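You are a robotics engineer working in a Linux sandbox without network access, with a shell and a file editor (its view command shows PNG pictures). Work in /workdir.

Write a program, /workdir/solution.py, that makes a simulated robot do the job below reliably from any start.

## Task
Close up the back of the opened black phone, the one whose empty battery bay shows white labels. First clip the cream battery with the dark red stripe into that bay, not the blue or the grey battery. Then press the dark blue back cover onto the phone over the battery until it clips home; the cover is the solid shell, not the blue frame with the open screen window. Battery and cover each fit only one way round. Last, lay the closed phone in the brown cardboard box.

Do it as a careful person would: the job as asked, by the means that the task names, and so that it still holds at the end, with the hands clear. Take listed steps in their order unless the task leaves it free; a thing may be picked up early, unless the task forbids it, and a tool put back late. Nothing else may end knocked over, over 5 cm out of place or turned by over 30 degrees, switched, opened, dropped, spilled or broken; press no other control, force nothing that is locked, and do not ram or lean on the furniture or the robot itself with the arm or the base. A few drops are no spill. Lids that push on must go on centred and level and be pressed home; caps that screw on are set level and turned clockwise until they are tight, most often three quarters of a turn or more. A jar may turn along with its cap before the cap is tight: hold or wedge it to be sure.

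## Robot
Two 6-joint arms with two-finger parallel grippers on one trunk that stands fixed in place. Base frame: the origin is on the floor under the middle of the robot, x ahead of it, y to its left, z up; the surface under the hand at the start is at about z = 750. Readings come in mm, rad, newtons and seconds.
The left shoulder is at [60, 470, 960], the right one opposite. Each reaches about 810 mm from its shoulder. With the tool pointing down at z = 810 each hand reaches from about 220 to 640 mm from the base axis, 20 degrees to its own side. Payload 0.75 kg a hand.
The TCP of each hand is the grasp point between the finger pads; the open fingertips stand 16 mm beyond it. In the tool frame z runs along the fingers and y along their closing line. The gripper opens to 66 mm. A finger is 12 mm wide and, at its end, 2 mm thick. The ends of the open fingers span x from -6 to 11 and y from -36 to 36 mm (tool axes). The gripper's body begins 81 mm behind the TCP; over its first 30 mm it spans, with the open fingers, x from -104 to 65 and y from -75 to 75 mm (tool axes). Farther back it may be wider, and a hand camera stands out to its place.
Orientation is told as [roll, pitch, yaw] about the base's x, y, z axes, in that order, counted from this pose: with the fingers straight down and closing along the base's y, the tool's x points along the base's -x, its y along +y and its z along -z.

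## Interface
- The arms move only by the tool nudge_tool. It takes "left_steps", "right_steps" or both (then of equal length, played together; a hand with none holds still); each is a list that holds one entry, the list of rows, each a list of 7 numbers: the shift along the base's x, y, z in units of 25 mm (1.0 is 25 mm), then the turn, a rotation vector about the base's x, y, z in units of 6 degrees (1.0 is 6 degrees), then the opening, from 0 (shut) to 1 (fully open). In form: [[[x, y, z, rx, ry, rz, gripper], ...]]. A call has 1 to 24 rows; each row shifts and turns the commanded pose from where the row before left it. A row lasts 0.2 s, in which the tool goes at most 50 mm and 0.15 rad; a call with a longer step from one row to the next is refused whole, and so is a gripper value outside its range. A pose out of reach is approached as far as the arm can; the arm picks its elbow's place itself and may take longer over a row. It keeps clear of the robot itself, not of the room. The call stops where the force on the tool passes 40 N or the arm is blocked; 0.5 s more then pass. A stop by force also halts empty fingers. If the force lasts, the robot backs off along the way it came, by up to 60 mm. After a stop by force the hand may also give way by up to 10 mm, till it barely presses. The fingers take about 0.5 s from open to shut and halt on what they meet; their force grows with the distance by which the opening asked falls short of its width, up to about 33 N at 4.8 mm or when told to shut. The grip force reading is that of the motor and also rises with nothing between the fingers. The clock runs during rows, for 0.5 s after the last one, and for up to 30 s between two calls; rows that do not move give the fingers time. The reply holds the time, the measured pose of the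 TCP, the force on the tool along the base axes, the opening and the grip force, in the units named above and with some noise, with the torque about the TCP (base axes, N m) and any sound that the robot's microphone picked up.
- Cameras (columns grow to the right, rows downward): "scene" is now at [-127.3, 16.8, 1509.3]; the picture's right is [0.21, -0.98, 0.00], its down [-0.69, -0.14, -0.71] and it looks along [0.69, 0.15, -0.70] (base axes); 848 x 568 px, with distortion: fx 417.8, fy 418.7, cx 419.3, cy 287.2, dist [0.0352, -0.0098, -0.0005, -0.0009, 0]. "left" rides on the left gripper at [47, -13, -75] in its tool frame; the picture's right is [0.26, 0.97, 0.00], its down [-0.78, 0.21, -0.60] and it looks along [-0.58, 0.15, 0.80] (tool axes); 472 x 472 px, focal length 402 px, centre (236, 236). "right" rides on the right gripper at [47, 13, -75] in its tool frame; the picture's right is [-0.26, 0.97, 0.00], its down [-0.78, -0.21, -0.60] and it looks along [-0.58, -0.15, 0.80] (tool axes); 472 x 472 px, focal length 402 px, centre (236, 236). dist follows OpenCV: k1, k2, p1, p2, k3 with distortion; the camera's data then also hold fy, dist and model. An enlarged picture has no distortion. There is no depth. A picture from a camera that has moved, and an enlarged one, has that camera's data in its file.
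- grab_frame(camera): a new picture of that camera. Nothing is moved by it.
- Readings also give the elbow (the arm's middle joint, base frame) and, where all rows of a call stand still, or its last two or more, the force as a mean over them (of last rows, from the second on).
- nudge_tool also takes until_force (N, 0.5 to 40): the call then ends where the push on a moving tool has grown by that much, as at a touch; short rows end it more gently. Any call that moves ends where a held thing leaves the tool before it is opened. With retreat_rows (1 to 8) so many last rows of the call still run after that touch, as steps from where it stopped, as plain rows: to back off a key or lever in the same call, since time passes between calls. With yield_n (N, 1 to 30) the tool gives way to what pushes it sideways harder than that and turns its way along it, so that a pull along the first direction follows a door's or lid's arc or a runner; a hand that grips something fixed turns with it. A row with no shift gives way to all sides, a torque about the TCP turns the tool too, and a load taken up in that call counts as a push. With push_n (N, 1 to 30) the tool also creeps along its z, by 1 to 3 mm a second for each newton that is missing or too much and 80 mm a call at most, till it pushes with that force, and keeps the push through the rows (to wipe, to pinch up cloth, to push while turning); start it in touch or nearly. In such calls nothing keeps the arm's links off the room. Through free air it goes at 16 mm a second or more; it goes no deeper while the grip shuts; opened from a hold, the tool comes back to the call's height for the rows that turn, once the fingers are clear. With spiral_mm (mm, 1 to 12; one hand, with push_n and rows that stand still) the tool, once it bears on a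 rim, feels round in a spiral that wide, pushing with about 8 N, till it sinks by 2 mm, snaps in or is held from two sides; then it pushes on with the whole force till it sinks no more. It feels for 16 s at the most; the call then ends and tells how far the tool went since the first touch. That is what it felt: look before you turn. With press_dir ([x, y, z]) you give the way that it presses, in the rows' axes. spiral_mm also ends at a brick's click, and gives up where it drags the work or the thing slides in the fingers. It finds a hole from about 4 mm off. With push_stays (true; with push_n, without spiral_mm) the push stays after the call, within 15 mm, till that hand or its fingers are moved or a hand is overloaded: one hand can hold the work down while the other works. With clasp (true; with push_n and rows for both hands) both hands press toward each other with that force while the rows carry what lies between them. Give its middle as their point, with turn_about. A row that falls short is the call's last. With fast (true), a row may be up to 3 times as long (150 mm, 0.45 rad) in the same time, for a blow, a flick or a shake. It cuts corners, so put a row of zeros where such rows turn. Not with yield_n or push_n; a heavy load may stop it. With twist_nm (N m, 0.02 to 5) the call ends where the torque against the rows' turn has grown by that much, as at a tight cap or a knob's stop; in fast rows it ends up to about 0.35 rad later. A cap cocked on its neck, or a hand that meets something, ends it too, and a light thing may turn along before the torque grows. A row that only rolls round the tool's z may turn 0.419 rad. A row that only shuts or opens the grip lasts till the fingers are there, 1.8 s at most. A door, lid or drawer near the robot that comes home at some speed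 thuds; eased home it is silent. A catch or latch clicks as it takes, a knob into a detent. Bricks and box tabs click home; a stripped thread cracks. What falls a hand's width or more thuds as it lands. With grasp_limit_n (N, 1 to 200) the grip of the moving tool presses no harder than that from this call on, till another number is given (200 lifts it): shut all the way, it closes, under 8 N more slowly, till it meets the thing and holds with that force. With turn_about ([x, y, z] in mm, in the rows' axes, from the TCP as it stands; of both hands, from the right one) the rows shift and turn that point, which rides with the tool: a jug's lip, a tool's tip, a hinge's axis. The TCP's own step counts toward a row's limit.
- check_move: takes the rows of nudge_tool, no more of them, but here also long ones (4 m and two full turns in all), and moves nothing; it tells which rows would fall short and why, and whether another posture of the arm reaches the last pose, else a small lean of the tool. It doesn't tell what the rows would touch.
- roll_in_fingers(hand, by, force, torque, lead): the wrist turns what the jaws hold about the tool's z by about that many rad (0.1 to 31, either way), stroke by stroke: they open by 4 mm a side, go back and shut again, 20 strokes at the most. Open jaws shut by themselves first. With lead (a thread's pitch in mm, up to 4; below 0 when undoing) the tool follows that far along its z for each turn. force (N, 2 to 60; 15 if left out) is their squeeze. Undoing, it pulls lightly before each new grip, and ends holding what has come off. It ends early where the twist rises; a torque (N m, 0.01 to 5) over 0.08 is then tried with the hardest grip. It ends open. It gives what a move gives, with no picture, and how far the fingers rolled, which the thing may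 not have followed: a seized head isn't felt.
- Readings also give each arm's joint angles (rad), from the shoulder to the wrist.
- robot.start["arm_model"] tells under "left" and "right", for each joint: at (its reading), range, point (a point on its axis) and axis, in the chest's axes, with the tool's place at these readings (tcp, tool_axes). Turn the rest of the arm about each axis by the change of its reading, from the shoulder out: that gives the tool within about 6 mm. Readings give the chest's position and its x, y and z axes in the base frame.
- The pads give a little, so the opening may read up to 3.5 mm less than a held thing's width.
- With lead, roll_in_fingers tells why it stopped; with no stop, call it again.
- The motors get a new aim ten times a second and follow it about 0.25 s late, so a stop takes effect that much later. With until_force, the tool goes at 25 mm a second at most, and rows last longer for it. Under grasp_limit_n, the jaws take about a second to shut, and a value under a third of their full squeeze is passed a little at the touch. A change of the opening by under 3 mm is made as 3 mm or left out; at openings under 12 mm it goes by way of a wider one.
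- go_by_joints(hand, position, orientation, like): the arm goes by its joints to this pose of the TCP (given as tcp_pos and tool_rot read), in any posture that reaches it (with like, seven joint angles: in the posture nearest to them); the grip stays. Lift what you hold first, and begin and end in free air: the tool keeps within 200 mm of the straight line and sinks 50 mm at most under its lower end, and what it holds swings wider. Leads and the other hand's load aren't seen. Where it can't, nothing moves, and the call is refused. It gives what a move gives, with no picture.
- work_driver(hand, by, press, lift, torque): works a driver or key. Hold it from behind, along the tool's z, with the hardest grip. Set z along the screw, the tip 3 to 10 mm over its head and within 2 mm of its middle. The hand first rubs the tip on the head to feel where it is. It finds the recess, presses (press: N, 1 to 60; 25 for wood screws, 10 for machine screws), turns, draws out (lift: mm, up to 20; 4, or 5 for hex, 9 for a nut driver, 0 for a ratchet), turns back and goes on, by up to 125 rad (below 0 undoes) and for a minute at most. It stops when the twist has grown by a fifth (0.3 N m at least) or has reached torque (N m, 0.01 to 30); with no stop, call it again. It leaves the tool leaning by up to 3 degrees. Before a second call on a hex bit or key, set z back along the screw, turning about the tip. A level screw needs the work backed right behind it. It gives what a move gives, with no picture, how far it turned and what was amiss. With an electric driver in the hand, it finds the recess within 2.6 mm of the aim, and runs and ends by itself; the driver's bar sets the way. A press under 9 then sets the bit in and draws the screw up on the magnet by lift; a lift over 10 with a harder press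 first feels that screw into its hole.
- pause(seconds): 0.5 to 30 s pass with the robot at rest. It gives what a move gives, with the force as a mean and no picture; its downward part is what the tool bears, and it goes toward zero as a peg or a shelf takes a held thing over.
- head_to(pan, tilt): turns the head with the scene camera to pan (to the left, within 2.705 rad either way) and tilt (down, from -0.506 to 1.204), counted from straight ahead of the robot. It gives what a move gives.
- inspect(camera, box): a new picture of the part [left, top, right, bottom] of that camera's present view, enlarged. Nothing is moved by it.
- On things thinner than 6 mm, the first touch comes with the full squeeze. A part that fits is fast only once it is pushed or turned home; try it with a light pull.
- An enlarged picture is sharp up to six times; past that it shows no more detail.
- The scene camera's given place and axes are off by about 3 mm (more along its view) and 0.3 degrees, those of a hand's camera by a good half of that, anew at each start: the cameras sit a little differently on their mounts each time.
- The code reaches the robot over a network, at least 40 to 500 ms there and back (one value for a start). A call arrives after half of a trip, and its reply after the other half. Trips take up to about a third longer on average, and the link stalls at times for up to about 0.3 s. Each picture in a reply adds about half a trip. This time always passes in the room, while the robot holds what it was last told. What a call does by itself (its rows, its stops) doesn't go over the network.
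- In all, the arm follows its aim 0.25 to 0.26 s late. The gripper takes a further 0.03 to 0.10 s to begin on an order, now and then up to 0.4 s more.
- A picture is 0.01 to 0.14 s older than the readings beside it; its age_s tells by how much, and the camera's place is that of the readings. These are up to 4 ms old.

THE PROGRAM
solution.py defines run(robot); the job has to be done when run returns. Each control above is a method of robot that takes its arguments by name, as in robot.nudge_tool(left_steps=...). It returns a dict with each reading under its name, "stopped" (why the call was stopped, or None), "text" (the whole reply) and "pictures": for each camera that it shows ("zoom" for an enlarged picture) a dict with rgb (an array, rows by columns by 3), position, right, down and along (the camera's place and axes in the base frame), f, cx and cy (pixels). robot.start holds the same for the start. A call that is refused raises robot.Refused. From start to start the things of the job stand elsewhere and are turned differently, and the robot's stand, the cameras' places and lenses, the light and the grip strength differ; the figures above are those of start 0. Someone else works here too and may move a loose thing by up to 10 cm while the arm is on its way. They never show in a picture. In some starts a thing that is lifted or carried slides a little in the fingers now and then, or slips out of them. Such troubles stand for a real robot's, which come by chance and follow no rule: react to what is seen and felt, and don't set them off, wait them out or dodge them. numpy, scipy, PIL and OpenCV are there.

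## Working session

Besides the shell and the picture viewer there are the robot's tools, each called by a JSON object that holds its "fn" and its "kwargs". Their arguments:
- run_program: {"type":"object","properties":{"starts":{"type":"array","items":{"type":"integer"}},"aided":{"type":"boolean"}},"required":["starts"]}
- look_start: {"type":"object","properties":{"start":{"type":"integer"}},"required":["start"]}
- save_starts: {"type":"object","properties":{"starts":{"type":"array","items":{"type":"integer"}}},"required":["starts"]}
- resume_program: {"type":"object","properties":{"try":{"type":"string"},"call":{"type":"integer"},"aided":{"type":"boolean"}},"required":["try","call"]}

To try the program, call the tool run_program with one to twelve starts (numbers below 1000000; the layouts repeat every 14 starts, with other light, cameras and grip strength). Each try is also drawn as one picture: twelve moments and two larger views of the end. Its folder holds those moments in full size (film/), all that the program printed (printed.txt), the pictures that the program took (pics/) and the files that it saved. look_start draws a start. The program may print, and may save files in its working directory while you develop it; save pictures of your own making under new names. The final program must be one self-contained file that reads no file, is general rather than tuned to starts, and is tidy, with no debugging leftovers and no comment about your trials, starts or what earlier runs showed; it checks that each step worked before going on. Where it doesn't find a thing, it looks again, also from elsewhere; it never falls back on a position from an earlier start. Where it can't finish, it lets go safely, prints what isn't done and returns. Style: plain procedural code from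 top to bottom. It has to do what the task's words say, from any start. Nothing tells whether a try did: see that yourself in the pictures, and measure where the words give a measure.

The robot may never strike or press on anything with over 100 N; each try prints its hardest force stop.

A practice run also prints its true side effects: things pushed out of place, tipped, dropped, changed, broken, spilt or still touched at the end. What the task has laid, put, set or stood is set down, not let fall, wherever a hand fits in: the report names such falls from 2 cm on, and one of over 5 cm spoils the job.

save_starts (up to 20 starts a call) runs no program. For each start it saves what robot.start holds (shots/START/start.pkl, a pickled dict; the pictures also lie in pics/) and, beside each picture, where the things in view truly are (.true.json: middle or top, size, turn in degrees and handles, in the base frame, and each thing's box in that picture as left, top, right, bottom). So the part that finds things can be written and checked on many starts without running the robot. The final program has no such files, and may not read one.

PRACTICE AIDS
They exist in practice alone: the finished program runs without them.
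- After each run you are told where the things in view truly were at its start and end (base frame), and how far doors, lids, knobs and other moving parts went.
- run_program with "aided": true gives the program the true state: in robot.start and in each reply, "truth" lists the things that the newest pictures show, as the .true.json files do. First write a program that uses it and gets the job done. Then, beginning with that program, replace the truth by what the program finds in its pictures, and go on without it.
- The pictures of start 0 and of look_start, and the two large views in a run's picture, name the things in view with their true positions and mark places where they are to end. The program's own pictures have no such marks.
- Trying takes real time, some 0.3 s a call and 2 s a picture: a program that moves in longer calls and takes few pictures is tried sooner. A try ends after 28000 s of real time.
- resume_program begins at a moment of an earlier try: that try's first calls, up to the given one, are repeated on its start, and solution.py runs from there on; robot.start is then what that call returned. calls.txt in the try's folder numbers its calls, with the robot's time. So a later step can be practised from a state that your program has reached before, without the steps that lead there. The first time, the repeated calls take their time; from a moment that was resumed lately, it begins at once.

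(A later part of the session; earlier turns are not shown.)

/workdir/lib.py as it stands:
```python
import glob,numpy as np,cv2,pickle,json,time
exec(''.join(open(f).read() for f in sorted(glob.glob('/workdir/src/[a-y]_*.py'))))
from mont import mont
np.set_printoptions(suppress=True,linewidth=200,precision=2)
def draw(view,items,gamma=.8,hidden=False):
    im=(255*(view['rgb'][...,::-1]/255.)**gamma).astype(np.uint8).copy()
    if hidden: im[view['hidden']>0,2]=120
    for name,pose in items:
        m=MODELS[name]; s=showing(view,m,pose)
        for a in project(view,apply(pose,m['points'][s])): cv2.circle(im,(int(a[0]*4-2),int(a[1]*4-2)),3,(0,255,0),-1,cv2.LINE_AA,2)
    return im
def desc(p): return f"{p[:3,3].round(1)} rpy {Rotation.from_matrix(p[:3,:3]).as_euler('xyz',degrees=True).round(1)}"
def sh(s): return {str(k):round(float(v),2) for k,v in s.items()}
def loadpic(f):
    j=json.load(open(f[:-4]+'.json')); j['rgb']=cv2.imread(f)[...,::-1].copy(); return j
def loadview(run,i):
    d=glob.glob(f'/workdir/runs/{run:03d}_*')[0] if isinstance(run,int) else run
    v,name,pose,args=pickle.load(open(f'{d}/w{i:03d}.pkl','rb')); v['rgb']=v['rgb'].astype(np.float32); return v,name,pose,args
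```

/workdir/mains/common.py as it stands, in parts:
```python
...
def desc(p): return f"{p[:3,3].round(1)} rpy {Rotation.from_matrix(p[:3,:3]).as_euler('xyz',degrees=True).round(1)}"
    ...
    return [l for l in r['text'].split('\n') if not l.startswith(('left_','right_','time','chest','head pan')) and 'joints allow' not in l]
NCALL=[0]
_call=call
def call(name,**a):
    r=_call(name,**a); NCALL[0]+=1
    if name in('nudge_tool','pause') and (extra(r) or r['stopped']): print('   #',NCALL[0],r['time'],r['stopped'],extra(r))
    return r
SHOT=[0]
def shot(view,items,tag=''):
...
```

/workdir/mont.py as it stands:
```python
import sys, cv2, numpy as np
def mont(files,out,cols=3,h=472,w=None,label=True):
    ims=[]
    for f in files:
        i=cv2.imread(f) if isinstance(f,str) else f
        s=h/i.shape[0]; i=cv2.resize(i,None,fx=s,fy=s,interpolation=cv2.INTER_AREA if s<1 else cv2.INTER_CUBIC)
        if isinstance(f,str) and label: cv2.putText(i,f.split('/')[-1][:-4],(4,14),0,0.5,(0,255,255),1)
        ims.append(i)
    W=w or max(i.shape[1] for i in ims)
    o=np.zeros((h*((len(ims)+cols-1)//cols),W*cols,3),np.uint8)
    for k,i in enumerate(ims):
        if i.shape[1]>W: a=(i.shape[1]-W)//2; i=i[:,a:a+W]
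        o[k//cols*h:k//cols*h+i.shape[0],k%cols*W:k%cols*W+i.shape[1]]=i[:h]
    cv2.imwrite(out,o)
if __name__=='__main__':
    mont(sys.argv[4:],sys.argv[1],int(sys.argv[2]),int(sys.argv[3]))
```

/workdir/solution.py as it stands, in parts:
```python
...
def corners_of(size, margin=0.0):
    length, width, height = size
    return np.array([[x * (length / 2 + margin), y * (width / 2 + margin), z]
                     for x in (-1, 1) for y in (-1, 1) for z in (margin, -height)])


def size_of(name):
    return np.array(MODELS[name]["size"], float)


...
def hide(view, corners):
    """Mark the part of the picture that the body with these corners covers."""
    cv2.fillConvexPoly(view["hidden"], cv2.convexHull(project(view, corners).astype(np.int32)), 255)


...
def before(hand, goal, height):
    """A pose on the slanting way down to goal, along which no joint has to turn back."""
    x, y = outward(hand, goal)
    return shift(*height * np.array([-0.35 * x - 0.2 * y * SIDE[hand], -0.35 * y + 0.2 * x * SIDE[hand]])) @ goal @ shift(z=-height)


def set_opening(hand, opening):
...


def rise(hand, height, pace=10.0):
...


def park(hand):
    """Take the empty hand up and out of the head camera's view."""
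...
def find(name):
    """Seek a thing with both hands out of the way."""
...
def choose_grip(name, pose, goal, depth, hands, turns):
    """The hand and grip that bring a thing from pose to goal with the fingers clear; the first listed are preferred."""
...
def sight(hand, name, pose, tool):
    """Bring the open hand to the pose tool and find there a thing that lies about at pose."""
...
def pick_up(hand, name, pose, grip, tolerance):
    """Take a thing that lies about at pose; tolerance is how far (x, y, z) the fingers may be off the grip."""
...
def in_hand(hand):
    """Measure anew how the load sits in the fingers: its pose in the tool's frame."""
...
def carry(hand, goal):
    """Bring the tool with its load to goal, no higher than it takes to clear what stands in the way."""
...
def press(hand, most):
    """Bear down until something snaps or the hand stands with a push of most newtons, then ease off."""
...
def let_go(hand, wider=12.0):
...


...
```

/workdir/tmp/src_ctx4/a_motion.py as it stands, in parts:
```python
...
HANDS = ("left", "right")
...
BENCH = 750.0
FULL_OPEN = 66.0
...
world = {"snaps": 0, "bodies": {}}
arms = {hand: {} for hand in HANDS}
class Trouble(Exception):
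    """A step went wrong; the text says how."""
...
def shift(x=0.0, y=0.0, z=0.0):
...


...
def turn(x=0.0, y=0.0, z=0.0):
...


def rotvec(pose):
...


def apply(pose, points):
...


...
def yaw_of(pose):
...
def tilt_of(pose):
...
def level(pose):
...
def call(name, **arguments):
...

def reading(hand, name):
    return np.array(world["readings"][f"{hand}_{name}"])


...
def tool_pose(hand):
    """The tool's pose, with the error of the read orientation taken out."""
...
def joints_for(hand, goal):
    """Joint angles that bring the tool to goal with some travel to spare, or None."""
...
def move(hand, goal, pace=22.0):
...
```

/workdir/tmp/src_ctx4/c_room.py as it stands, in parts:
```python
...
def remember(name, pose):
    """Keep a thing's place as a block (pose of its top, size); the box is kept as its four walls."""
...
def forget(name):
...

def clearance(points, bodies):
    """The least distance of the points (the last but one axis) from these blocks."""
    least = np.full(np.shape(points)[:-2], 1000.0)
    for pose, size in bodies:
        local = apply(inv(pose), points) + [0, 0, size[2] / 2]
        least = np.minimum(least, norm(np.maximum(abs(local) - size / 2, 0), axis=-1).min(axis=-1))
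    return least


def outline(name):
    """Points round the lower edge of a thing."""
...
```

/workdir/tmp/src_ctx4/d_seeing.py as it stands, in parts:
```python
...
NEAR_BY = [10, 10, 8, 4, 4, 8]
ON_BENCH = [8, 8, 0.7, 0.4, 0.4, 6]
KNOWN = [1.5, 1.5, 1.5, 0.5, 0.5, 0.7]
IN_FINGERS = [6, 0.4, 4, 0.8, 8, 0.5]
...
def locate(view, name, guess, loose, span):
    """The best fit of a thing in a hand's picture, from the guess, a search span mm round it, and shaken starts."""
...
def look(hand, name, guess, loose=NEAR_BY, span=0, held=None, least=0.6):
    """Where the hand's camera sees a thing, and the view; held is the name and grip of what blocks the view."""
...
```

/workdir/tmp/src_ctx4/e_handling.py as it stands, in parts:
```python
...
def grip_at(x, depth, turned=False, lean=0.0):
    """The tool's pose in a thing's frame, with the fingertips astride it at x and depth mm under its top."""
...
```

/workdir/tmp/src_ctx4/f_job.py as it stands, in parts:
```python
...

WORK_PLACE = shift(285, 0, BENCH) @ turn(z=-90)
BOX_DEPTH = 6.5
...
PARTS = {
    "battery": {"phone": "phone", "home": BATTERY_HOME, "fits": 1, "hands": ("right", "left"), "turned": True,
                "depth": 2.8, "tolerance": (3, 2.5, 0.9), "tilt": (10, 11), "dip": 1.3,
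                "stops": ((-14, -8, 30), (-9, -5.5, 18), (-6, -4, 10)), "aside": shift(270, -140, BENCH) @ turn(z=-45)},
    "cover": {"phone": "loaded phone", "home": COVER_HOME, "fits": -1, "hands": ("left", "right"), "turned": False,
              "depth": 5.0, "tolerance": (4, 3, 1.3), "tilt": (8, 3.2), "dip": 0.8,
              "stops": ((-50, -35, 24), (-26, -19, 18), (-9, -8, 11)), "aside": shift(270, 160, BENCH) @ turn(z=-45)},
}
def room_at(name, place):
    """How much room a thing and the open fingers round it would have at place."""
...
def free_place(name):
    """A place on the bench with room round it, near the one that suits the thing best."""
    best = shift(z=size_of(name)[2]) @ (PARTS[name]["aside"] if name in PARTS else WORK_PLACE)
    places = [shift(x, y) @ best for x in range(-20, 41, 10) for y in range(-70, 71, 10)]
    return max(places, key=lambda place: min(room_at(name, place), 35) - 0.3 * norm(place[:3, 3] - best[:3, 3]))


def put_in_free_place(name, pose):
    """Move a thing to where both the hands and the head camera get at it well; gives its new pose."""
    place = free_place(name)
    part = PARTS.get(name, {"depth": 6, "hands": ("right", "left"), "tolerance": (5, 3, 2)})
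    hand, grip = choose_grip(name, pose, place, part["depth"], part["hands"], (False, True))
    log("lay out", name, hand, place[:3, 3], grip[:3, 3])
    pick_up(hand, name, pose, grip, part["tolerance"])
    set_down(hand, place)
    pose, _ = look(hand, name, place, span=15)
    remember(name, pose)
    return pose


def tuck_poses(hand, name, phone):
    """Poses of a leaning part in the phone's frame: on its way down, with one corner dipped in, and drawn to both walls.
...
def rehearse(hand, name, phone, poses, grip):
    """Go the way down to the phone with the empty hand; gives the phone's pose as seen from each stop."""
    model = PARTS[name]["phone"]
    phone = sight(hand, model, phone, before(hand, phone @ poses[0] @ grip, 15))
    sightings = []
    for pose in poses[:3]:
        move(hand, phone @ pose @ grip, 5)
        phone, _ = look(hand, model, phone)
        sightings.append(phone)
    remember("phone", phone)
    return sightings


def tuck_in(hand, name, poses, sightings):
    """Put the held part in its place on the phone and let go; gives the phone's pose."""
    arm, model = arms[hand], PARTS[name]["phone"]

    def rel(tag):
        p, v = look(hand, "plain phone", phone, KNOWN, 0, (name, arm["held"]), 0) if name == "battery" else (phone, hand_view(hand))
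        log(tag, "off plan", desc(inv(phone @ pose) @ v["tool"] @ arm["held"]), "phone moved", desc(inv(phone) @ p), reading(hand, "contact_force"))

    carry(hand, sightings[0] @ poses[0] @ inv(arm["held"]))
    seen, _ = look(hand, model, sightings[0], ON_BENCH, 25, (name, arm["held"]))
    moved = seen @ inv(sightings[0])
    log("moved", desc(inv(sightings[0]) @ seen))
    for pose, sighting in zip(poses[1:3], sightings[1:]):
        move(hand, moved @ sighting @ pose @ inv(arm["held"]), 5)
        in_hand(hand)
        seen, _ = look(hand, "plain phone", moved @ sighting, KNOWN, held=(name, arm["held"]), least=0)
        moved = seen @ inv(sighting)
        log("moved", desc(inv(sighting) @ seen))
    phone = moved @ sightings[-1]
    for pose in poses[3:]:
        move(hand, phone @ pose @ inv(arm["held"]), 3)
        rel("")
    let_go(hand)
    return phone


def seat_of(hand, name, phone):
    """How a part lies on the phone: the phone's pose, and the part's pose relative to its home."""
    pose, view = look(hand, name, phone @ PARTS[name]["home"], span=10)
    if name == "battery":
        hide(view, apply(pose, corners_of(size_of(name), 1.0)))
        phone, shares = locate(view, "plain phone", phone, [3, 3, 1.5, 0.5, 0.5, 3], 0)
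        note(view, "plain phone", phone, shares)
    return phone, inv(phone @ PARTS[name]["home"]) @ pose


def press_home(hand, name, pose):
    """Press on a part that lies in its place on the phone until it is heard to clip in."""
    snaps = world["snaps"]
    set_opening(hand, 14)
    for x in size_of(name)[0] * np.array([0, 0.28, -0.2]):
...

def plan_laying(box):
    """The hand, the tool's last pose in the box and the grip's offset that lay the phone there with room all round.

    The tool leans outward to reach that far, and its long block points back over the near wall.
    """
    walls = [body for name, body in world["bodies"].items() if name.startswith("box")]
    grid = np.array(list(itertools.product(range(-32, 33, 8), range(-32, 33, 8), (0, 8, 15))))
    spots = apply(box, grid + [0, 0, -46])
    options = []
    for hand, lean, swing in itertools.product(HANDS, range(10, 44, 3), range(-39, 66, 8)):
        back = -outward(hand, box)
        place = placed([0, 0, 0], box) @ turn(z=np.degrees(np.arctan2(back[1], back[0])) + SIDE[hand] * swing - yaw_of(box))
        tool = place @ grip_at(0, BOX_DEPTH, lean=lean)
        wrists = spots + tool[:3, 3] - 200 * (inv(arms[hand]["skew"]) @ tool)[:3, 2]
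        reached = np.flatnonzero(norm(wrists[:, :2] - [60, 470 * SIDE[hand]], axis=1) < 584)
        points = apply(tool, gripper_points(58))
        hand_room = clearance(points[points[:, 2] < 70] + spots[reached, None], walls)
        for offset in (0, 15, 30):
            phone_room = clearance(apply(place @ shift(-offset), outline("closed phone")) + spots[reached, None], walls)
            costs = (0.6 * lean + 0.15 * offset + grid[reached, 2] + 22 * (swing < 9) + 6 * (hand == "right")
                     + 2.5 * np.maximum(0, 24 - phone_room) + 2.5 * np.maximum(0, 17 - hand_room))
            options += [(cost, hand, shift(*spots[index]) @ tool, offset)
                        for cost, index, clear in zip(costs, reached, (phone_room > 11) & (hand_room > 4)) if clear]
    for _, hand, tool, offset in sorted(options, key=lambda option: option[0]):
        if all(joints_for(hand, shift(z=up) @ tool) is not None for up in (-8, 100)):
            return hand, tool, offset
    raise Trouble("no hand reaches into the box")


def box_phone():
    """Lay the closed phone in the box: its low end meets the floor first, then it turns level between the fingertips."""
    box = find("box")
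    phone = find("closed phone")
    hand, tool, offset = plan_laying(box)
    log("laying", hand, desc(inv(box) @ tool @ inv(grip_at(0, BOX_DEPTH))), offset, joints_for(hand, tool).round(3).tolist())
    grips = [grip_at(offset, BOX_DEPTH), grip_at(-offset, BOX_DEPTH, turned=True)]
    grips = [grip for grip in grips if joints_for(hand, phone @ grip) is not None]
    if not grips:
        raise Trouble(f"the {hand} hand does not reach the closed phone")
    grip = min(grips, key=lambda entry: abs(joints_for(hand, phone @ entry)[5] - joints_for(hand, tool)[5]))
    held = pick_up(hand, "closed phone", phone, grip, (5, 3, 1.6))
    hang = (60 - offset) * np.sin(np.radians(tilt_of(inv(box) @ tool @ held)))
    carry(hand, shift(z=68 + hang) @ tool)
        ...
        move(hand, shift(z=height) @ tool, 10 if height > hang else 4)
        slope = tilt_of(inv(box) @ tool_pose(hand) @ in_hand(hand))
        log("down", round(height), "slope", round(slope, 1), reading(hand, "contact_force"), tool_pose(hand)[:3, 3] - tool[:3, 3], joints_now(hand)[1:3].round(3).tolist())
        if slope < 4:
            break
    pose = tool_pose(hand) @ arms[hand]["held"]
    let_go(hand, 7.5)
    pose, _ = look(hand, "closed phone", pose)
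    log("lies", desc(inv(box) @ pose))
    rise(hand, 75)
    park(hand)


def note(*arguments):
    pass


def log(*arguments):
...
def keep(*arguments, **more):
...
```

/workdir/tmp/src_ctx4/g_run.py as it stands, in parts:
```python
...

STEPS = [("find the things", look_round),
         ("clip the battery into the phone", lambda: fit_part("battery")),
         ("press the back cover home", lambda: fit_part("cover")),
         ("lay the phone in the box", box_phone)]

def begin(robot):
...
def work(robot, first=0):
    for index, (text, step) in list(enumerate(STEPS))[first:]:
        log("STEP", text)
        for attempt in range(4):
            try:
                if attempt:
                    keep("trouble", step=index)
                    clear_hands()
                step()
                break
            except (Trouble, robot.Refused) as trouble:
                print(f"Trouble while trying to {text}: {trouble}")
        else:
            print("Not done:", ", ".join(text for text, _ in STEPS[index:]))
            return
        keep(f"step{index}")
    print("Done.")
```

View /workdir/tmp/a.png

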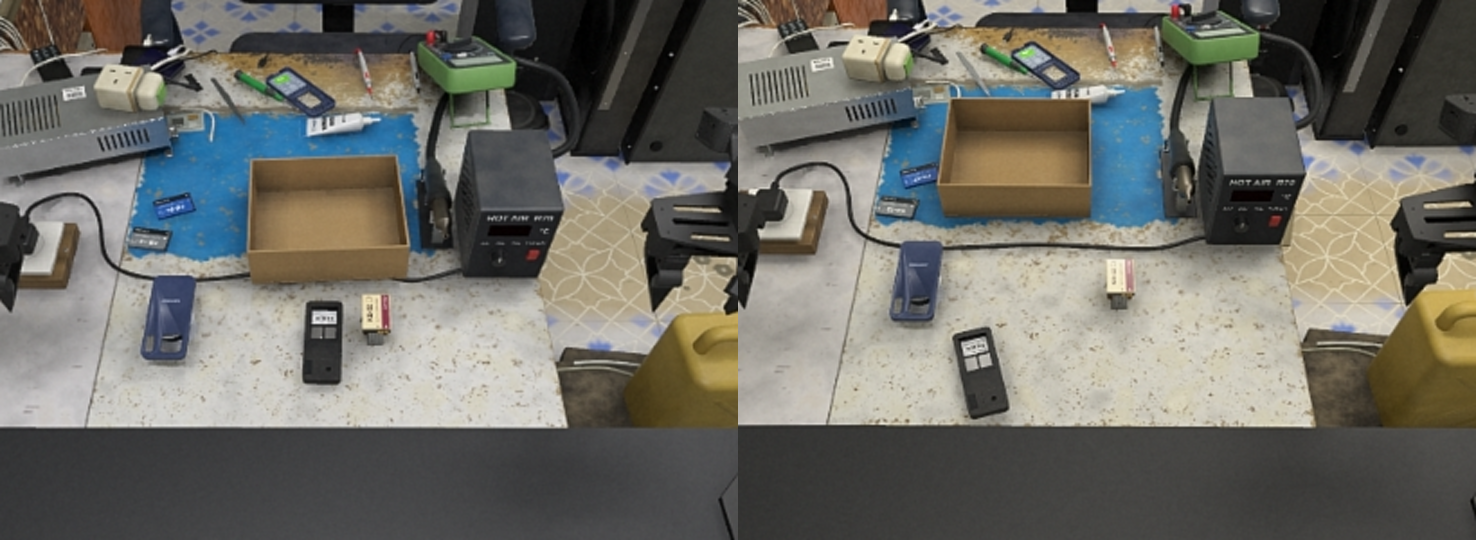

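```bash
cd /workdir && cat > t_reach.py <<'E'
from lib import *
class R: pass
r=R(); r.start=pickle.load(open('shots/0/start.pkl','rb')); begin(r)
sk=[]
for f in glob.glob('runs/029_*/state_step1*.pkl')+glob.glob('runs/029_*/state_step2*.pkl'):
    a=pickle.load(open(f,'rb'))[0]; print(f[5:30],[np.degrees(rotvec(a[h]['skew'])).round(1) for h in HANDS])
rng=np.random.default_rng(0); skews=[turn(*rng.normal(size=3)*[2.5,2.5,4]) for _ in range(8)]
for name,hand in (('battery','right'),('cover','left')):
    print(name); part=PARTS[name]; grip=grip_at(0,part['depth'],part['turned'])
    print('     ',list(range(-80,61,20)))
    for x in range(240,321,20):
        row=[]
        for y in range(-80,61,20):
            phone=shift(x,y,761)@turn(z=-90); n=0
            for s in skews:
                arms[hand]['skew']=s
                n+=all(joints_for(hand,phone@p@grip) is not None for p in tuck_poses(hand,name,phone)[-1:])
            row.append(n)
        print(x,row)
E
python3 t_reach.py
```

```text
029_start4/state_step1_91 [array([0., 0., 0.]), array([ 1.6, -0.1, -1.1])]
029_start1/state_step1_94 [array([ 3.8,  1.2, -0.9]), array([ 0.2, -3.1,  2.2])]
029_start11/state_step1_8 [array([0., 0., 0.]), array([ 0.7, -1.7, -5.2])]
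029_start4/state_step2_14 [array([ 4.5, -3.1, -7.4]), array([ 1.6, -0.1, -1.1])]
029_start11/state_step2_2 [array([-1. , -4.8, -0.6]), array([ 0.7, -1.7, -5.2])]
battery
      [-80, -60, -40, -20, 0, 20, 40, 60]
240 [8, 8, 8, 8, 8, 8, 8, 5]
260 [8, 8, 8, 8, 8, 8, 7, 2]
280 [8, 8, 8, 8, 8, 8, 6, 1]
300 [8, 8, 8, 8, 8, 7, 2, 0]
320 [8, 8, 8, 8, 8, 5, 1, 0]
cover
      [-80, -60, -40, -20, 0, 20, 40, 60]
240 [8, 8, 8, 8, 8, 8, 8, 8]
260 [8, 8, 8, 8, 8, 8, 8, 8]
280 [8, 8, 8, 8, 8, 8, 8, 8]
300 [7, 8, 8, 8, 8, 8, 8, 8]
320 [6, 8, 8, 8, 8, 8, 8, 8]
```

```bash
cd /workdir && python3 - <<'E'
s=open('src/f_job.py').read()
s=s.replace('WORK_PLACE = shift(285, 0, BENCH)','WORK_PLACE = shift(275, -20, BENCH)')
s=s.replace('''"fits": 1, "hands": ("right", "left"), "turned": True,''','''"fits": 1, "hand": "right", "turned": True,''')
s=s.replace('''"fits": -1, "hands": ("left", "right"), "turned": False,''','''"fits": -1, "hand": "left", "turned": False,''')
s=s.replace('''"stops": ((-14, -8, 30), (-9, -5.5, 18), (-6, -4, 10)), "aside": shift(270, -140, BENCH) @ turn(z=-45)},''',
'''"stops": ((-14, -8, 30), (-9, -5.5, 18), (-6, -4, 10)), "seated": (2.2, 5, 12),
                "aside": shift(265, -160, BENCH) @ turn(z=-60)},''')
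s=s.replace('''"stops": ((-50, -35, 24), (-26, -19, 18), (-9, -8, 11)), "aside": shift(270, 160, BENCH) @ turn(z=-45)},''',
'''"stops": ((-50, -35, 24), (-26, -19, 18), (-9, -8, 11)), "seated": (8, 3.5, 3.5),
              "aside": shift(260, 160, BENCH) @ turn(z=-60)},''')
s=s.replace('''for x in range(-20, 41, 10) for y in range(-70, 71, 10)]''','''for x in range(-30, 31, 10) for y in range(-50, 31, 10)]''')
s=s.replace('''    part = PARTS.get(name, {"depth": 6, "hands": ("right", "left"), "tolerance": (5, 3, 2)})
    hand, grip = choose_grip(name, pose, place, part["depth"], part["hands"], (False, True))
''','''    part = PARTS.get(name, {"depth": 6, "hand": "right", "tolerance": (5, 3, 2)})
    hand, grip = choose_grip(name, pose, place, part["depth"], (part["hand"], other(part["hand"])), (False, True))
''')
s=s.replace('''        phone, _ = look(hand, model, phone)
        sightings.append(phone)''','''        phone, _ = look(hand, model, phone, STEADY if sightings else NEAR_BY)
        sightings.append(phone)''')
a=s.index('def tuck_in'); b=s.index('def plan_laying')
s=s[:a]+'''def tuck_in(hand, name, poses, sightings):
    """Put the held part in its place on the phone and let go."""
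    arm, model = arms[hand], PARTS[name]["phone"]
    carry(hand, sightings[0] @ poses[0] @ inv(arm["held"]))
    seen, _ = look(hand, model, sightings[0], ON_BENCH, 25, (name, arm["held"]))
    moved = seen @ inv(sightings[0])
    log("moved", desc(inv(sightings[0]) @ seen))
    for pose, sighting in zip(poses[1:3], sightings[1:]):
        move(hand, moved @ sighting @ pose @ inv(arm["held"]), 5)
        in_hand(hand)
        seen, _ = look(hand, "plain phone", moved @ sighting, KNOWN, held=(name, arm["held"]), least=0)
        moved = seen @ inv(sighting)
        log("moved", desc(inv(sighting) @ seen))
    phone = moved @ sightings[-1]
    remember("phone", phone)
    for pose in poses[3:]:
        move(hand, phone @ pose @ inv(arm["held"]), 3)
        log(off_plan(hand, name, phone, pose))
    let_go(hand)


def lay_on_phone(name, pose):
    """Bring the phone to the work place if need be, and lay a part on it; gives the pose that the part should have."""
    part = PARTS[name]
    hand, phone = part["hand"], find(part["phone"])
    offset = inv(WORK_PLACE) @ phone
    if abs(offset[1, 3]) > 40 or not -40 < offset[0, 3] < 60 or norm(rotvec(offset)) > 0.2 or room_at("phone", phone) < 15:
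        phone = put_in_free_place(part["phone"], phone)
    try:
        _, grip = choose_grip(name, pose, phone @ part["home"], part["depth"], (hand,), (part["turned"],))
    except Trouble:
        put_in_free_place(name, pose)
        raise
    park(other(hand))
    poses = tuck_poses(hand, name, phone)
    sightings = rehearse(hand, name, phone, poses, grip)
    pick_up(hand, name, pose, grip, part["tolerance"])
    tuck_in(hand, name, poses, sightings)
    return world["bodies"]["phone"][0] @ part["home"]


def seat_of(name, guess):
    """Look at a part on the phone; gives its pose, and whether it lies in its place there."""
    part, phone = PARTS[name], world["bodies"]["phone"][0]
    pose, view = look(part["hand"], name, guess, span=10)
    if name == "battery":
        hide(view, apply(pose, corners_of(size_of(name), 1.0)))
        phone, shares = locate(view, "plain phone", phone, ON_BENCH, 10)
        note(view, "plain phone", phone, shares)
        remember("phone", phone)
    seat = inv(phone @ part["home"]) @ pose
    log("SEAT", name, desc(seat), truth(name))
    return pose, np.all(np.array([norm(seat[:2, 3]), abs(seat[2, 3]), tilt_of(seat)]) < part["seated"])


def press_home(name, pose):
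    """Press on a part that lies in its place on the phone until it is heard to clip in."""
    hand = PARTS[name]["hand"]
    set_opening(hand, 14)
    for x in size_of(name)[0] * np.array([0, 0.28, -0.2]):
        grip = grip_at(x, 0, PARTS[name]["turned"])
        move(hand, before(hand, pose @ grip, 18), 10)
        move(hand, before(hand, pose @ grip, 2), 5)
        press(hand, 28)
        rise(hand, 20, 8)
        if world["snaps"]:
            break
    set_opening(hand, FULL_OPEN)


def fit_part(name):
    """Lay a part on the phone unless it lies there already, and clip it in; if it lies wrongly, take it off again."""
    part, pose = PARTS[name], find(name)
    if "phone" in world["bodies"] and clearance(apply(pose, outline(name) * [1, 1, 0]), [column("phone")]) < 1:
        pose = sight(part["hand"], name, pose, before(part["hand"], level(pose) @ grip_at(0, 0, part["turned"]), 30))
    else:
        pose = lay_on_phone(name, pose)
    pose, seated = seat_of(name, pose)
    keep(name + "_tucked")
    if seated and not world["snaps"]:
        press_home(name, level(pose))
        pose, seated = seat_of(name, pose)
    if not (seated and world["snaps"]):
        put_in_free_place(name, pose)
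        raise Trouble(f"the {name} did not clip in")
    forget(name)


'''+s[b:]
s=s.replace('''    log("lies", desc(inv(box) @ pose))
    rise(hand, 75)
    park(hand)
''','''    log("lies", desc(inv(box) @ pose))
    if not lies_in(box, pose):
        raise Trouble("the phone does not lie flat in the box")
''')
s=s.replace('''    hand, tool, offset = plan_laying(box)
''','''    if lies_in(box, phone):
        return
    hand, tool, offset = plan_laying(box)
''')
s=s.replace('''def box_phone():''','''def lies_in(box, phone):
    pose = inv(box) @ phone
    return np.all(abs(pose[:2, 3]) < size_of("box")[:2] / 2 - 20) and pose[2, 3] < -25 and tilt_of(pose) < 10


def box_phone():''')
s=s[:s.index('\n\ndef note(')]
open('src/f_job.py','w').write(s)

s=open('src/c_room.py').read()
s=s.replace('''def clearance(''','''def column(name):
    """The space over and under a thing, as a block."""
    pose, size = world["bodies"][name]
    return shift(z=100) @ level(pose), size + [0, 0, 200]


def clearance(''')
open('src/c_room.py','w').write(s)

s=open('src/d_seeing.py').read()
s=s.replace('''KNOWN = [''','''STEADY = [4, 4, 2, 0.4, 0.4, 1.5]
KNOWN = [''')
open('src/d_seeing.py','w').write(s)

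s=open('src/a_motion.py').read()
s=s.replace('''def reading(hand, name):''','''def other(hand):
    return HANDS[1 - HANDS.index(hand)]


def reading(hand, name):''')
open('src/a_motion.py','w').write(s)

s=open('src/g_run.py').read()
s=s.replace('''         ("lay the phone in the box", box_phone)]''','''         ("lay the phone in the box", box_phone),
         ("take the hands away", clear_hands)]''')
s=s.replace('''        for attempt in range(4):''','''        world["snaps"] = 0
        for attempt in range(ATTEMPTS):''')
s=s.replace('''STEPS = [''','''ATTEMPTS = 12
STEPS = [''')
s=s.replace('''{text}: {trouble}")
''','''{text}: {trouble}")
                log(truth())
''')
open('src/g_run.py','w').write(s)

s=open('mains/common.py').read()
s=s.replace('''    r=_call(name,**a); NCALL[0]+=1
''','''    r=_call(name,**a); NCALL[0]+=1
    for t in r.get('truth') or []:
        if t['name'] in TN: TRUE[TN[t['name']]]=t
''')
s=s.replace('''NCALL=[0]
''','''NCALL=[0]; TRUE={}; TN={'opened keypad phone':'phone','phone back cover':'cover','cream phone battery':'battery'}
def truth(name=None):
    if name is None:
        if TRUE: call('grab_frame',camera='scene')
        return 'TRUTH '+' '.join(f"{k}{[int(v) for v in t['centre']]} yaw {int(t['yaw']-90)} tilt {t.get('tilt')}" for k,t in TRUE.items())
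    if name not in TRUE or 'phone' not in TRUE: return ''
    P,Q=(shift(*TRUE[k]['centre'])@turn(z=TRUE[k]['yaw']-90) for k in ('phone',name)); d=inv(P@PARTS[name]['home'])@Q
    return f"true {d[:3,3].round(0)} yaw {yaw_of(d):.0f} tilt {TRUE[name].get('tilt')}"
def off_plan(hand,name,phone,pose):
    return 'off plan '+desc(inv(phone@pose)@tool_pose(hand)@arms[hand]['held'])+str(reading(hand,'contact_force'))
''')
open('mains/common.py','w').write(s)
E
cat > build.sh <<'E'
#!/bin/bash
cd /workdir
if [ -n "$1" ]; then cat src/[a-y]_*.py mains/common.py "$@" > solution.py
else cat src/[a-z]_*.py | grep -vE '^\s*(log|note|keep)\(' > solution.py; fi
python3 -m py_compile solution.py
E
cat > sum.sh <<'E'
#!/bin/bash
# summary of the runs with the given number
cd /workdir; for d in runs/$1_*; do echo "== $d $(tail -1 $d/calls.txt | cut -c1-30)"; grep -E "SEAT|Trouble|TRUTH|Not done|EXIT|CRASH|Error|lies|heard: [^s]|out of reach|calibrated .* 0\.[0-8]" $d/out.txt | sed 's/ rpy / /g; s/\[ */[/g; s/  */ /g; s/Trouble while trying to/TROUBLE/' | cut -c1-${2:-150}; done
E
./build.sh mains/full.py && echo ok
```

```text
ok
```

{"fn": "run_program", "kwargs": {"starts": [1,13,3,5,8,12], "aided": true}}

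```text
start 1: the program ran to its end; ended at 281 s after 169 calls; force stops 0; side effects: none; picture: runs/032_start1/film.png
truly, at the start (base frame, mm): opened keypad phone middle [285.0, 116.0, 756.0], turned 105.0 degrees; box for repaired phones top [615.0, 85.0, 752.0], turned 90.0 degrees; cream phone battery middle [400.0, -50.0, 788.0], turned 90.0 degrees; small transformer middle [405.0, -50.0, 767.0], turned 90.0 degrees; hot air heat knob middle [469.0, -202.0, 808.0], turned to -0.0 degrees (shut -120.0, open 120.0); phone back cover middle [400.0, 200.0, 781.0], turned 90.0 degrees; solder wire spool middle [415.0, 200.0, 763.0], turned 90.0 degrees; hot air switch middle [474.0, -245.0, 807.0], turned to 12.0 degrees (shut 12.0, open -12.0); hot air station middle [545.0, -216.0, 817.0], turned -90.0 degrees; hot air handpiece middle [584.0, -138.0, 795.0], turned -180.0 degrees; hot air station flex middle [513.0, 168.0, 757.0]; hot air station plug middle [510.0, 400.0, 783.0], turned 90.0 degrees; hot air cradle middle [593.0, -138.0, 780.0], turned 90.0 degrees; grey phone battery middle [545.0, 250.0, 753.0], turned 172.0 degrees; box for repaired phones middle [615.0, 85.0, 780.0], turned 90.0 degrees; blue phone battery middle [605.0, 225.0, 753.0], turned -160.0 degrees
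truly, at the end (base frame, mm): opened keypad phone middle [618.0, 105.0, 759.0], turned -90.0 degrees; box for repaired phones top [615.0, 85.0, 752.0], turned 90.0 degrees; green flux lid middle [330.0, 530.0, 771.0], turned 90.0 degrees; hot air switch middle [474.0, -245.0, 807.0], turned to 12.0 degrees (shut 12.0, open -12.0); solder wire spool middle [415.0, 200.0, 763.0], turned 90.0 degrees; flux jar middle [330.0, 530.0, 762.0], turned 90.0 degrees; hot air heat knob middle [469.0, -202.0, 808.0], turned to -0.0 degrees (shut -120.0, open 120.0); hot air station plug middle [510.0, 400.0, 783.0], turned 90.0 degrees; hot air station middle [545.0, -216.0, 817.0], turned -90.0 degrees; charging hub plug middle [510.0, 497.0, 783.0], turned 90.0 degrees; small transformer middle [405.0, -50.0, 767.0], turned 90.0 degrees; grey phone battery middle [545.0, 250.0, 753.0], turned 172.0 degrees; hot air station flex middle [513.0, 168.0, 757.0]; parts tray middle [330.0, 650.0, 759.0], turned 90.0 degrees; blue phone battery middle [605.0, 225.0, 753.0], turned -160.0 degrees; hot air handpiece middle [584.0, -138.0, 795.0], turned -180.0 degrees
truly, parts that move: hot air heat knob turns from -120 (shut) to 120 (open) degrees: -0 at the start, -0 to -0 on the way, -0 at the end; hot air switch turns from 12 (shut) to -12 (open) degrees: 12 at the start, 12 to 12 on the way, 12 at the end; tweezer leg turns from 0 (shut) to 3 (open) degrees: -0 at the start, -0 to -0 on the way, -0 at the end

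start 13: the program ran to its end; ended at 654 s after 455 calls; force stops 5, the hardest at 40 N; side effects: transformer was pushed out of place; picture: runs/032_start13/film.png
truly, at the start (base frame, mm): opened keypad phone middle [330.0, 14.0, 756.0], turned 89.0 degrees; box for repaired phones top [505.0, 11.0, 757.0], turned -87.0 degrees; phone back cover middle [350.0, 200.0, 781.0], turned 90.0 degrees; solder wire spool middle [366.0, 200.0, 763.0], turned 90.0 degrees; cream phone battery middle [350.0, -50.0, 788.0], turned 90.0 degrees; hot air station flex middle [465.0, 167.0, 760.0]; small transformer middle [354.0, -51.0, 767.0], turned 90.0 degrees; grey phone battery middle [495.0, 250.0, 753.0], turned 172.0 degrees; hot air station plug middle [460.0, 400.0, 783.0], turned 90.0 degrees; hot air heat knob middle [419.0, -202.0, 808.0], turned to -0.0 degrees (shut -120.0, open 120.0); blue phone battery middle [555.0, 225.0, 753.0], turned -160.0 degrees; hot air switch middle [424.0, -245.0, 807.0], turned to 12.0 degrees (shut 12.0, open -12.0); hot air station middle [495.0, -216.0, 817.0], turned -90.0 degrees; box for repaired phones middle [506.0, 11.0, 785.0], turned -87.0 degrees; cream socket adaptor middle [689.0, 283.0, 841.0], turned 80.0 degrees; charging hub plug middle [460.0, 497.0, 783.0], turned 90.0 degrees
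truly, at the end (base frame, mm): opened keypad phone middle [511.0, 24.0, 763.0], turned -86.0 degrees; box for repaired phones top [512.0, 5.0, 756.0], turned -87.0 degrees; hot air switch middle [424.0, -245.0, 807.0], turned to 12.0 degrees (shut 12.0, open -12.0); solder wire spool middle [366.0, 200.0, 763.0], turned 90.0 degrees; hot air heat knob middle [419.0, -202.0, 808.0], turned to -0.0 degrees (shut -120.0, open 120.0); green flux lid middle [280.0, 530.0, 771.0], turned 90.0 degrees; hot air station plug middle [460.0, 400.0, 783.0], turned 90.0 degrees; flux jar middle [280.0, 530.0, 762.0], turned 90.0 degrees; hot air station middle [495.0, -216.0, 817.0], turned -90.0 degrees; charging hub plug middle [460.0, 497.0, 783.0], turned 90.0 degrees; grey phone battery middle [495.0, 250.0, 753.0], turned 172.0 degrees; hot air station flex middle [468.0, 165.0, 761.0]; black phone charger middle [460.0, 594.0, 792.0], turned 90.0 degrees; blue phone battery middle [555.0, 225.0, 753.0], turned -160.0 degrees; parts tray middle [280.0, 650.0, 759.0], turned 90.0 degrees; hot air handpiece middle [534.0, -138.0, 795.0], turned -180.0 degrees
truly, parts that move: hot air heat knob turns from -120 (shut) to 120 (open) degrees: -0 at the start, -0 to -0 on the way, -0 at the end; hot air switch turns from 12 (shut) to -12 (open) degrees: 12 at the start, 12 to 12 on the way, 12 at the end

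start 3: the program ran to its end; ended at 307 s after 225 calls; force stops 0; side effects: none; picture: runs/032_start3/film.png
truly, at the start (base frame, mm): opened keypad phone middle [313.0, 17.0, 756.0], turned 64.0 degrees; box for repaired phones top [581.0, -29.0, 752.0], turned 102.0 degrees; hot air station plug middle [460.0, 350.0, 783.0], turned 90.0 degrees; phone back cover middle [350.0, 150.0, 781.0], turned 90.0 degrees; cream phone battery middle [350.0, -100.0, 788.0], turned 90.0 degrees; grey phone battery middle [495.0, 200.0, 753.0], turned 172.0 degrees; solder wire spool middle [366.0, 150.0, 763.0], turned 90.0 degrees; small transformer middle [354.0, -101.0, 767.0], turned 90.0 degrees; hot air station flex middle [463.0, 118.0, 757.0]; hot air heat knob middle [419.0, -252.0, 808.0], turned to -0.0 degrees (shut -120.0, open 120.0); blue phone battery middle [555.0, 175.0, 753.0], turned -160.0 degrees; charging hub plug middle [460.0, 447.0, 783.0], turned 90.0 degrees; cream socket adaptor middle [689.0, 233.0, 841.0], turned 80.0 degrees; hot air switch middle [424.0, -295.0, 807.0], turned to 12.0 degrees (shut 12.0, open -12.0); hot air station middle [495.0, -266.0, 817.0], turned -90.0 degrees; steel power unit middle [680.0, 311.0, 786.0], turned 107.0 degrees
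truly, at the end (base frame, mm): opened keypad phone middle [586.0, -37.0, 759.0], turned 105.0 degrees; box for repaired phones top [580.0, -29.0, 752.0], turned 102.0 degrees; hot air switch middle [424.0, -295.0, 807.0], turned to 12.0 degrees (shut 12.0, open -12.0); green flux lid middle [280.0, 480.0, 771.0], turned 90.0 degrees; hot air heat knob middle [419.0, -252.0, 808.0], turned to -0.0 degrees (shut -120.0, open 120.0); flux jar middle [280.0, 480.0, 762.0], turned 90.0 degrees; hot air station plug middle [460.0, 350.0, 783.0], turned 90.0 degrees; solder wire spool middle [366.0, 150.0, 763.0], turned 90.0 degrees; charging hub plug middle [460.0, 447.0, 783.0], turned 90.0 degrees; hot air station middle [495.0, -266.0, 817.0], turned -90.0 degrees; small transformer middle [354.0, -100.0, 767.0], turned 90.0 degrees; parts tray middle [280.0, 600.0, 759.0], turned 90.0 degrees; grey phone battery middle [495.0, 200.0, 753.0], turned 172.0 degrees; hot air station flex middle [463.0, 118.0, 757.0]; hot air handpiece middle [534.0, -188.0, 795.0], turned -180.0 degrees; hot air cradle middle [543.0, -188.0, 780.0], turned 90.0 degrees
truly, parts that move: hot air heat knob turns from -120 (shut) to 120 (open) degrees: -0 at the start, -0 to -0 on the way, -0 at the end; hot air switch turns from 12 (shut) to -12 (open) degrees: 12 at the start, 12 to 12 on the way, 12 at the end; meter hold button slides from 0 (shut) to 2 (open) mm: -0 at the start, -0 to -0 on the way, -0 at the end

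start 5: the program ran to its end; ended at 1106 s after 649 calls; force stops 0; side effects: none; picture: runs/032_start5/film.png
truly, at the start (base frame, mm): opened keypad phone middle [358.0, -4.0, 756.0], turned 58.0 degrees; box for repaired phones top [532.0, -66.0, 752.0], turned 85.0 degrees; cream phone battery middle [350.0, -150.0, 788.0], turned 90.0 degrees; hot air heat knob middle [419.0, -302.0, 808.0], turned to -0.0 degrees (shut -120.0, open 120.0); small transformer middle [355.0, -150.0, 767.0], turned 90.0 degrees; phone back cover middle [350.0, 100.0, 781.0], turned 90.0 degrees; hot air station middle [495.0, -316.0, 817.0], turned -90.0 degrees; hot air switch middle [424.0, -345.0, 807.0], turned to 12.0 degrees (shut 12.0, open -12.0); solder wire spool middle [366.0, 100.0, 763.0], turned 90.0 degrees; hot air handpiece middle [534.0, -238.0, 795.0], turned -180.0 degrees; hot air cradle middle [543.0, -238.0, 780.0], turned 90.0 degrees; box for repaired phones middle [532.0, -66.0, 780.0], turned 85.0 degrees; hot air station flex middle [463.0, 68.0, 757.0]; grey phone battery middle [495.0, 150.0, 753.0], turned 172.0 degrees; hot air station plug middle [460.0, 300.0, 783.0], turned 90.0 degrees; blue phone battery middle [555.0, 125.0, 753.0], turned -160.0 degrees
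truly, at the end (base frame, mm): opened keypad phone middle [274.0, -45.0, 756.0], turned -1.0 degrees; box for repaired phones top [532.0, -66.0, 752.0], turned 85.0 degrees; phone back cover middle [232.0, 166.0, 754.0], turned 24.0 degrees; solder wire spool middle [366.0, 100.0, 763.0], turned 90.0 degrees; hot air heat knob middle [419.0, -302.0, 808.0], turned to -0.0 degrees (shut -120.0, open 120.0); hot air switch middle [424.0, -345.0, 807.0], turned to 12.0 degrees (shut 12.0, open -12.0); green flux lid middle [280.0, 430.0, 771.0], turned 90.0 degrees; flux jar middle [280.0, 430.0, 762.0], turned 90.0 degrees; hot air station plug middle [460.0, 300.0, 783.0], turned 90.0 degrees; cream phone battery middle [274.0, -66.0, 758.0], turned -1.0 degrees; hot air station flex middle [463.0, 68.0, 757.0]; grey phone battery middle [495.0, 150.0, 753.0], turned 172.0 degrees; small transformer middle [355.0, -150.0, 767.0], turned 90.0 degrees; hot air station middle [495.0, -316.0, 817.0], turned -90.0 degrees; charging hub plug middle [460.0, 397.0, 783.0], turned 90.0 degrees; blue phone battery middle [555.0, 125.0, 753.0], turned -160.0 degrees
truly, parts that move: hot air heat knob turns from -120 (shut) to 120 (open) degrees: -0 at the start, -0 to -0 on the way, -0 at the end; hot air switch turns from 12 (shut) to -12 (open) degrees: 12 at the start, 12 to 12 on the way, 12 at the end

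start 8: the program ran to its end; ended at 879 s after 532 calls; force stops 8, the hardest at 40 N; side effects: cover is still touched; picture: runs/032_start8/film.png
truly, at the start (base frame, mm): opened keypad phone middle [268.0, -12.0, 756.0], turned 107.0 degrees; box for repaired phones top [574.0, -39.0, 752.0], turned 174.0 degrees; phone back cover middle [350.0, 100.0, 781.0], turned 90.0 degrees; solder wire spool middle [366.0, 100.0, 763.0], turned 90.0 degrees; cream phone battery middle [350.0, -150.0, 788.0], turned 90.0 degrees; small transformer middle [354.0, -151.0, 767.0], turned 90.0 degrees; hot air station flex middle [463.0, 68.0, 757.0]; hot air heat knob middle [419.0, -302.0, 808.0], turned to -0.0 degrees (shut -120.0, open 120.0); grey phone battery middle [495.0, 150.0, 753.0], turned 172.0 degrees; hot air switch middle [424.0, -345.0, 807.0], turned to 12.0 degrees (shut 12.0, open -12.0); hot air station plug middle [460.0, 300.0, 783.0], turned 90.0 degrees; hot air station middle [495.0, -316.0, 817.0], turned -90.0 degrees; blue phone battery middle [555.0, 125.0, 753.0], turned -160.0 degrees; hot air handpiece middle [534.0, -238.0, 795.0], turned -180.0 degrees; box for repaired phones middle [574.0, -39.0, 780.0], turned 174.0 degrees; hot air cradle middle [543.0, -238.0, 780.0], turned 90.0 degrees
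truly, at the end (base frame, mm): opened keypad phone middle [549.0, -31.0, 842.0], turned 93.0 degrees; phone back cover middle [547.0, -31.0, 844.0], turned 93.0 degrees; box for repaired phones middle [574.0, -39.0, 780.0], turned 174.0 degrees; hot air station flex middle [463.0, 68.0, 757.0]; blue phone battery middle [555.0, 125.0, 753.0], turned -160.0 degrees; grey phone battery middle [495.0, 150.0, 753.0], turned 172.0 degrees; hot air handpiece middle [534.0, -238.0, 795.0], turned -180.0 degrees; green flux lid middle [280.0, 430.0, 771.0], turned 90.0 degrees; hot air cradle middle [543.0, -238.0, 780.0], turned 90.0 degrees; small transformer middle [354.0, -150.0, 767.0], turned 90.0 degrees; flux jar middle [280.0, 430.0, 762.0], turned 90.0 degrees; solder wire spool middle [366.0, 100.0, 763.0], turned 90.0 degrees; white cable offcut middle [733.0, 100.0, 752.0]; cream socket adaptor middle [689.0, 183.0, 841.0], turned 80.0 degrees; blister of spare parts middle [728.0, 129.0, 753.0], turned 98.0 degrees; phone front housing middle [796.0, -44.0, 755.0], turned 133.0 degrees
truly, parts that move: hot air heat knob turns from -120 (shut) to 120 (open) degrees: -0 at the start, -0 to -0 on the way, -0 at the end; hot air switch turns from 12 (shut) to -12 (open) degrees: 12 at the start, 12 to 12 on the way, 12 at the end; tweezer leg turns from 0 (shut) to 3 (open) degrees: -0 at the start, -0 to -0 on the way, -0 at the end

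start 12: the program ran to its end; ended at 708 s after 699 calls; force stops 0; side effects: none; picture: runs/032_start12/film.png
truly, at the start (base frame, mm): opened keypad phone middle [297.0, 64.0, 756.0], turned 76.0 degrees; box for repaired phones top [535.0, 0.0, 752.0], turned 96.0 degrees; phone back cover middle [350.0, 150.0, 781.0], turned 90.0 degrees; solder wire spool middle [366.0, 150.0, 763.0], turned 90.0 degrees; cream phone battery middle [350.0, -100.0, 788.0], turned 90.0 degrees; small transformer middle [354.0, -101.0, 767.0], turned 90.0 degrees; hot air station flex middle [463.0, 118.0, 757.0]; hot air heat knob middle [419.0, -252.0, 808.0], turned to -0.0 degrees (shut -120.0, open 120.0); grey phone battery middle [495.0, 200.0, 753.0], turned 172.0 degrees; hot air switch middle [424.0, -295.0, 807.0], turned to 12.0 degrees (shut 12.0, open -12.0); hot air station plug middle [460.0, 350.0, 783.0], turned 90.0 degrees; hot air station middle [495.0, -266.0, 817.0], turned -90.0 degrees; blue phone battery middle [555.0, 175.0, 753.0], turned -160.0 degrees; box for repaired phones middle [535.0, 0.0, 780.0], turned 96.0 degrees; hot air handpiece middle [534.0, -188.0, 795.0], turned -180.0 degrees; charging hub plug middle [460.0, 447.0, 783.0], turned 90.0 degrees
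truly, at the end (base frame, mm): opened keypad phone middle [258.0, -12.0, 756.0], turned 0.0 degrees; box for repaired phones top [535.0, 0.0, 752.0], turned 96.0 degrees; cream phone battery middle [236.0, -189.0, 753.0], turned 30.0 degrees; small transformer middle [355.0, -100.0, 767.0], turned 90.0 degrees; hot air heat knob middle [419.0, -252.0, 808.0], turned to -0.0 degrees (shut -120.0, open 120.0); hot air switch middle [424.0, -295.0, 807.0], turned to 12.0 degrees (shut 12.0, open -12.0); green flux lid middle [280.0, 480.0, 771.0], turned 90.0 degrees; flux jar middle [280.0, 480.0, 762.0], turned 90.0 degrees; hot air station middle [495.0, -266.0, 817.0], turned -90.0 degrees; phone back cover middle [350.0, 150.0, 781.0], turned 90.0 degrees; hot air station plug middle [460.0, 350.0, 783.0], turned 90.0 degrees; solder wire spool middle [366.0, 150.0, 763.0], turned 90.0 degrees; charging hub plug middle [460.0, 447.0, 783.0], turned 90.0 degrees; hot air cradle middle [543.0, -188.0, 780.0], turned 90.0 degrees; hot air handpiece middle [534.0, -188.0, 795.0], turned -180.0 degrees; parts tray middle [280.0, 600.0, 759.0], turned 90.0 degrees
truly, parts that move: hot air heat knob turns from -120 (shut) to 120 (open) degrees: -0 at the start, -0 to -0 on the way, -0 at the end; hot air switch turns from 12 (shut) to -12 (open) degrees: 12 at the start, 12 to 12 on the way, 12 at the end
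```

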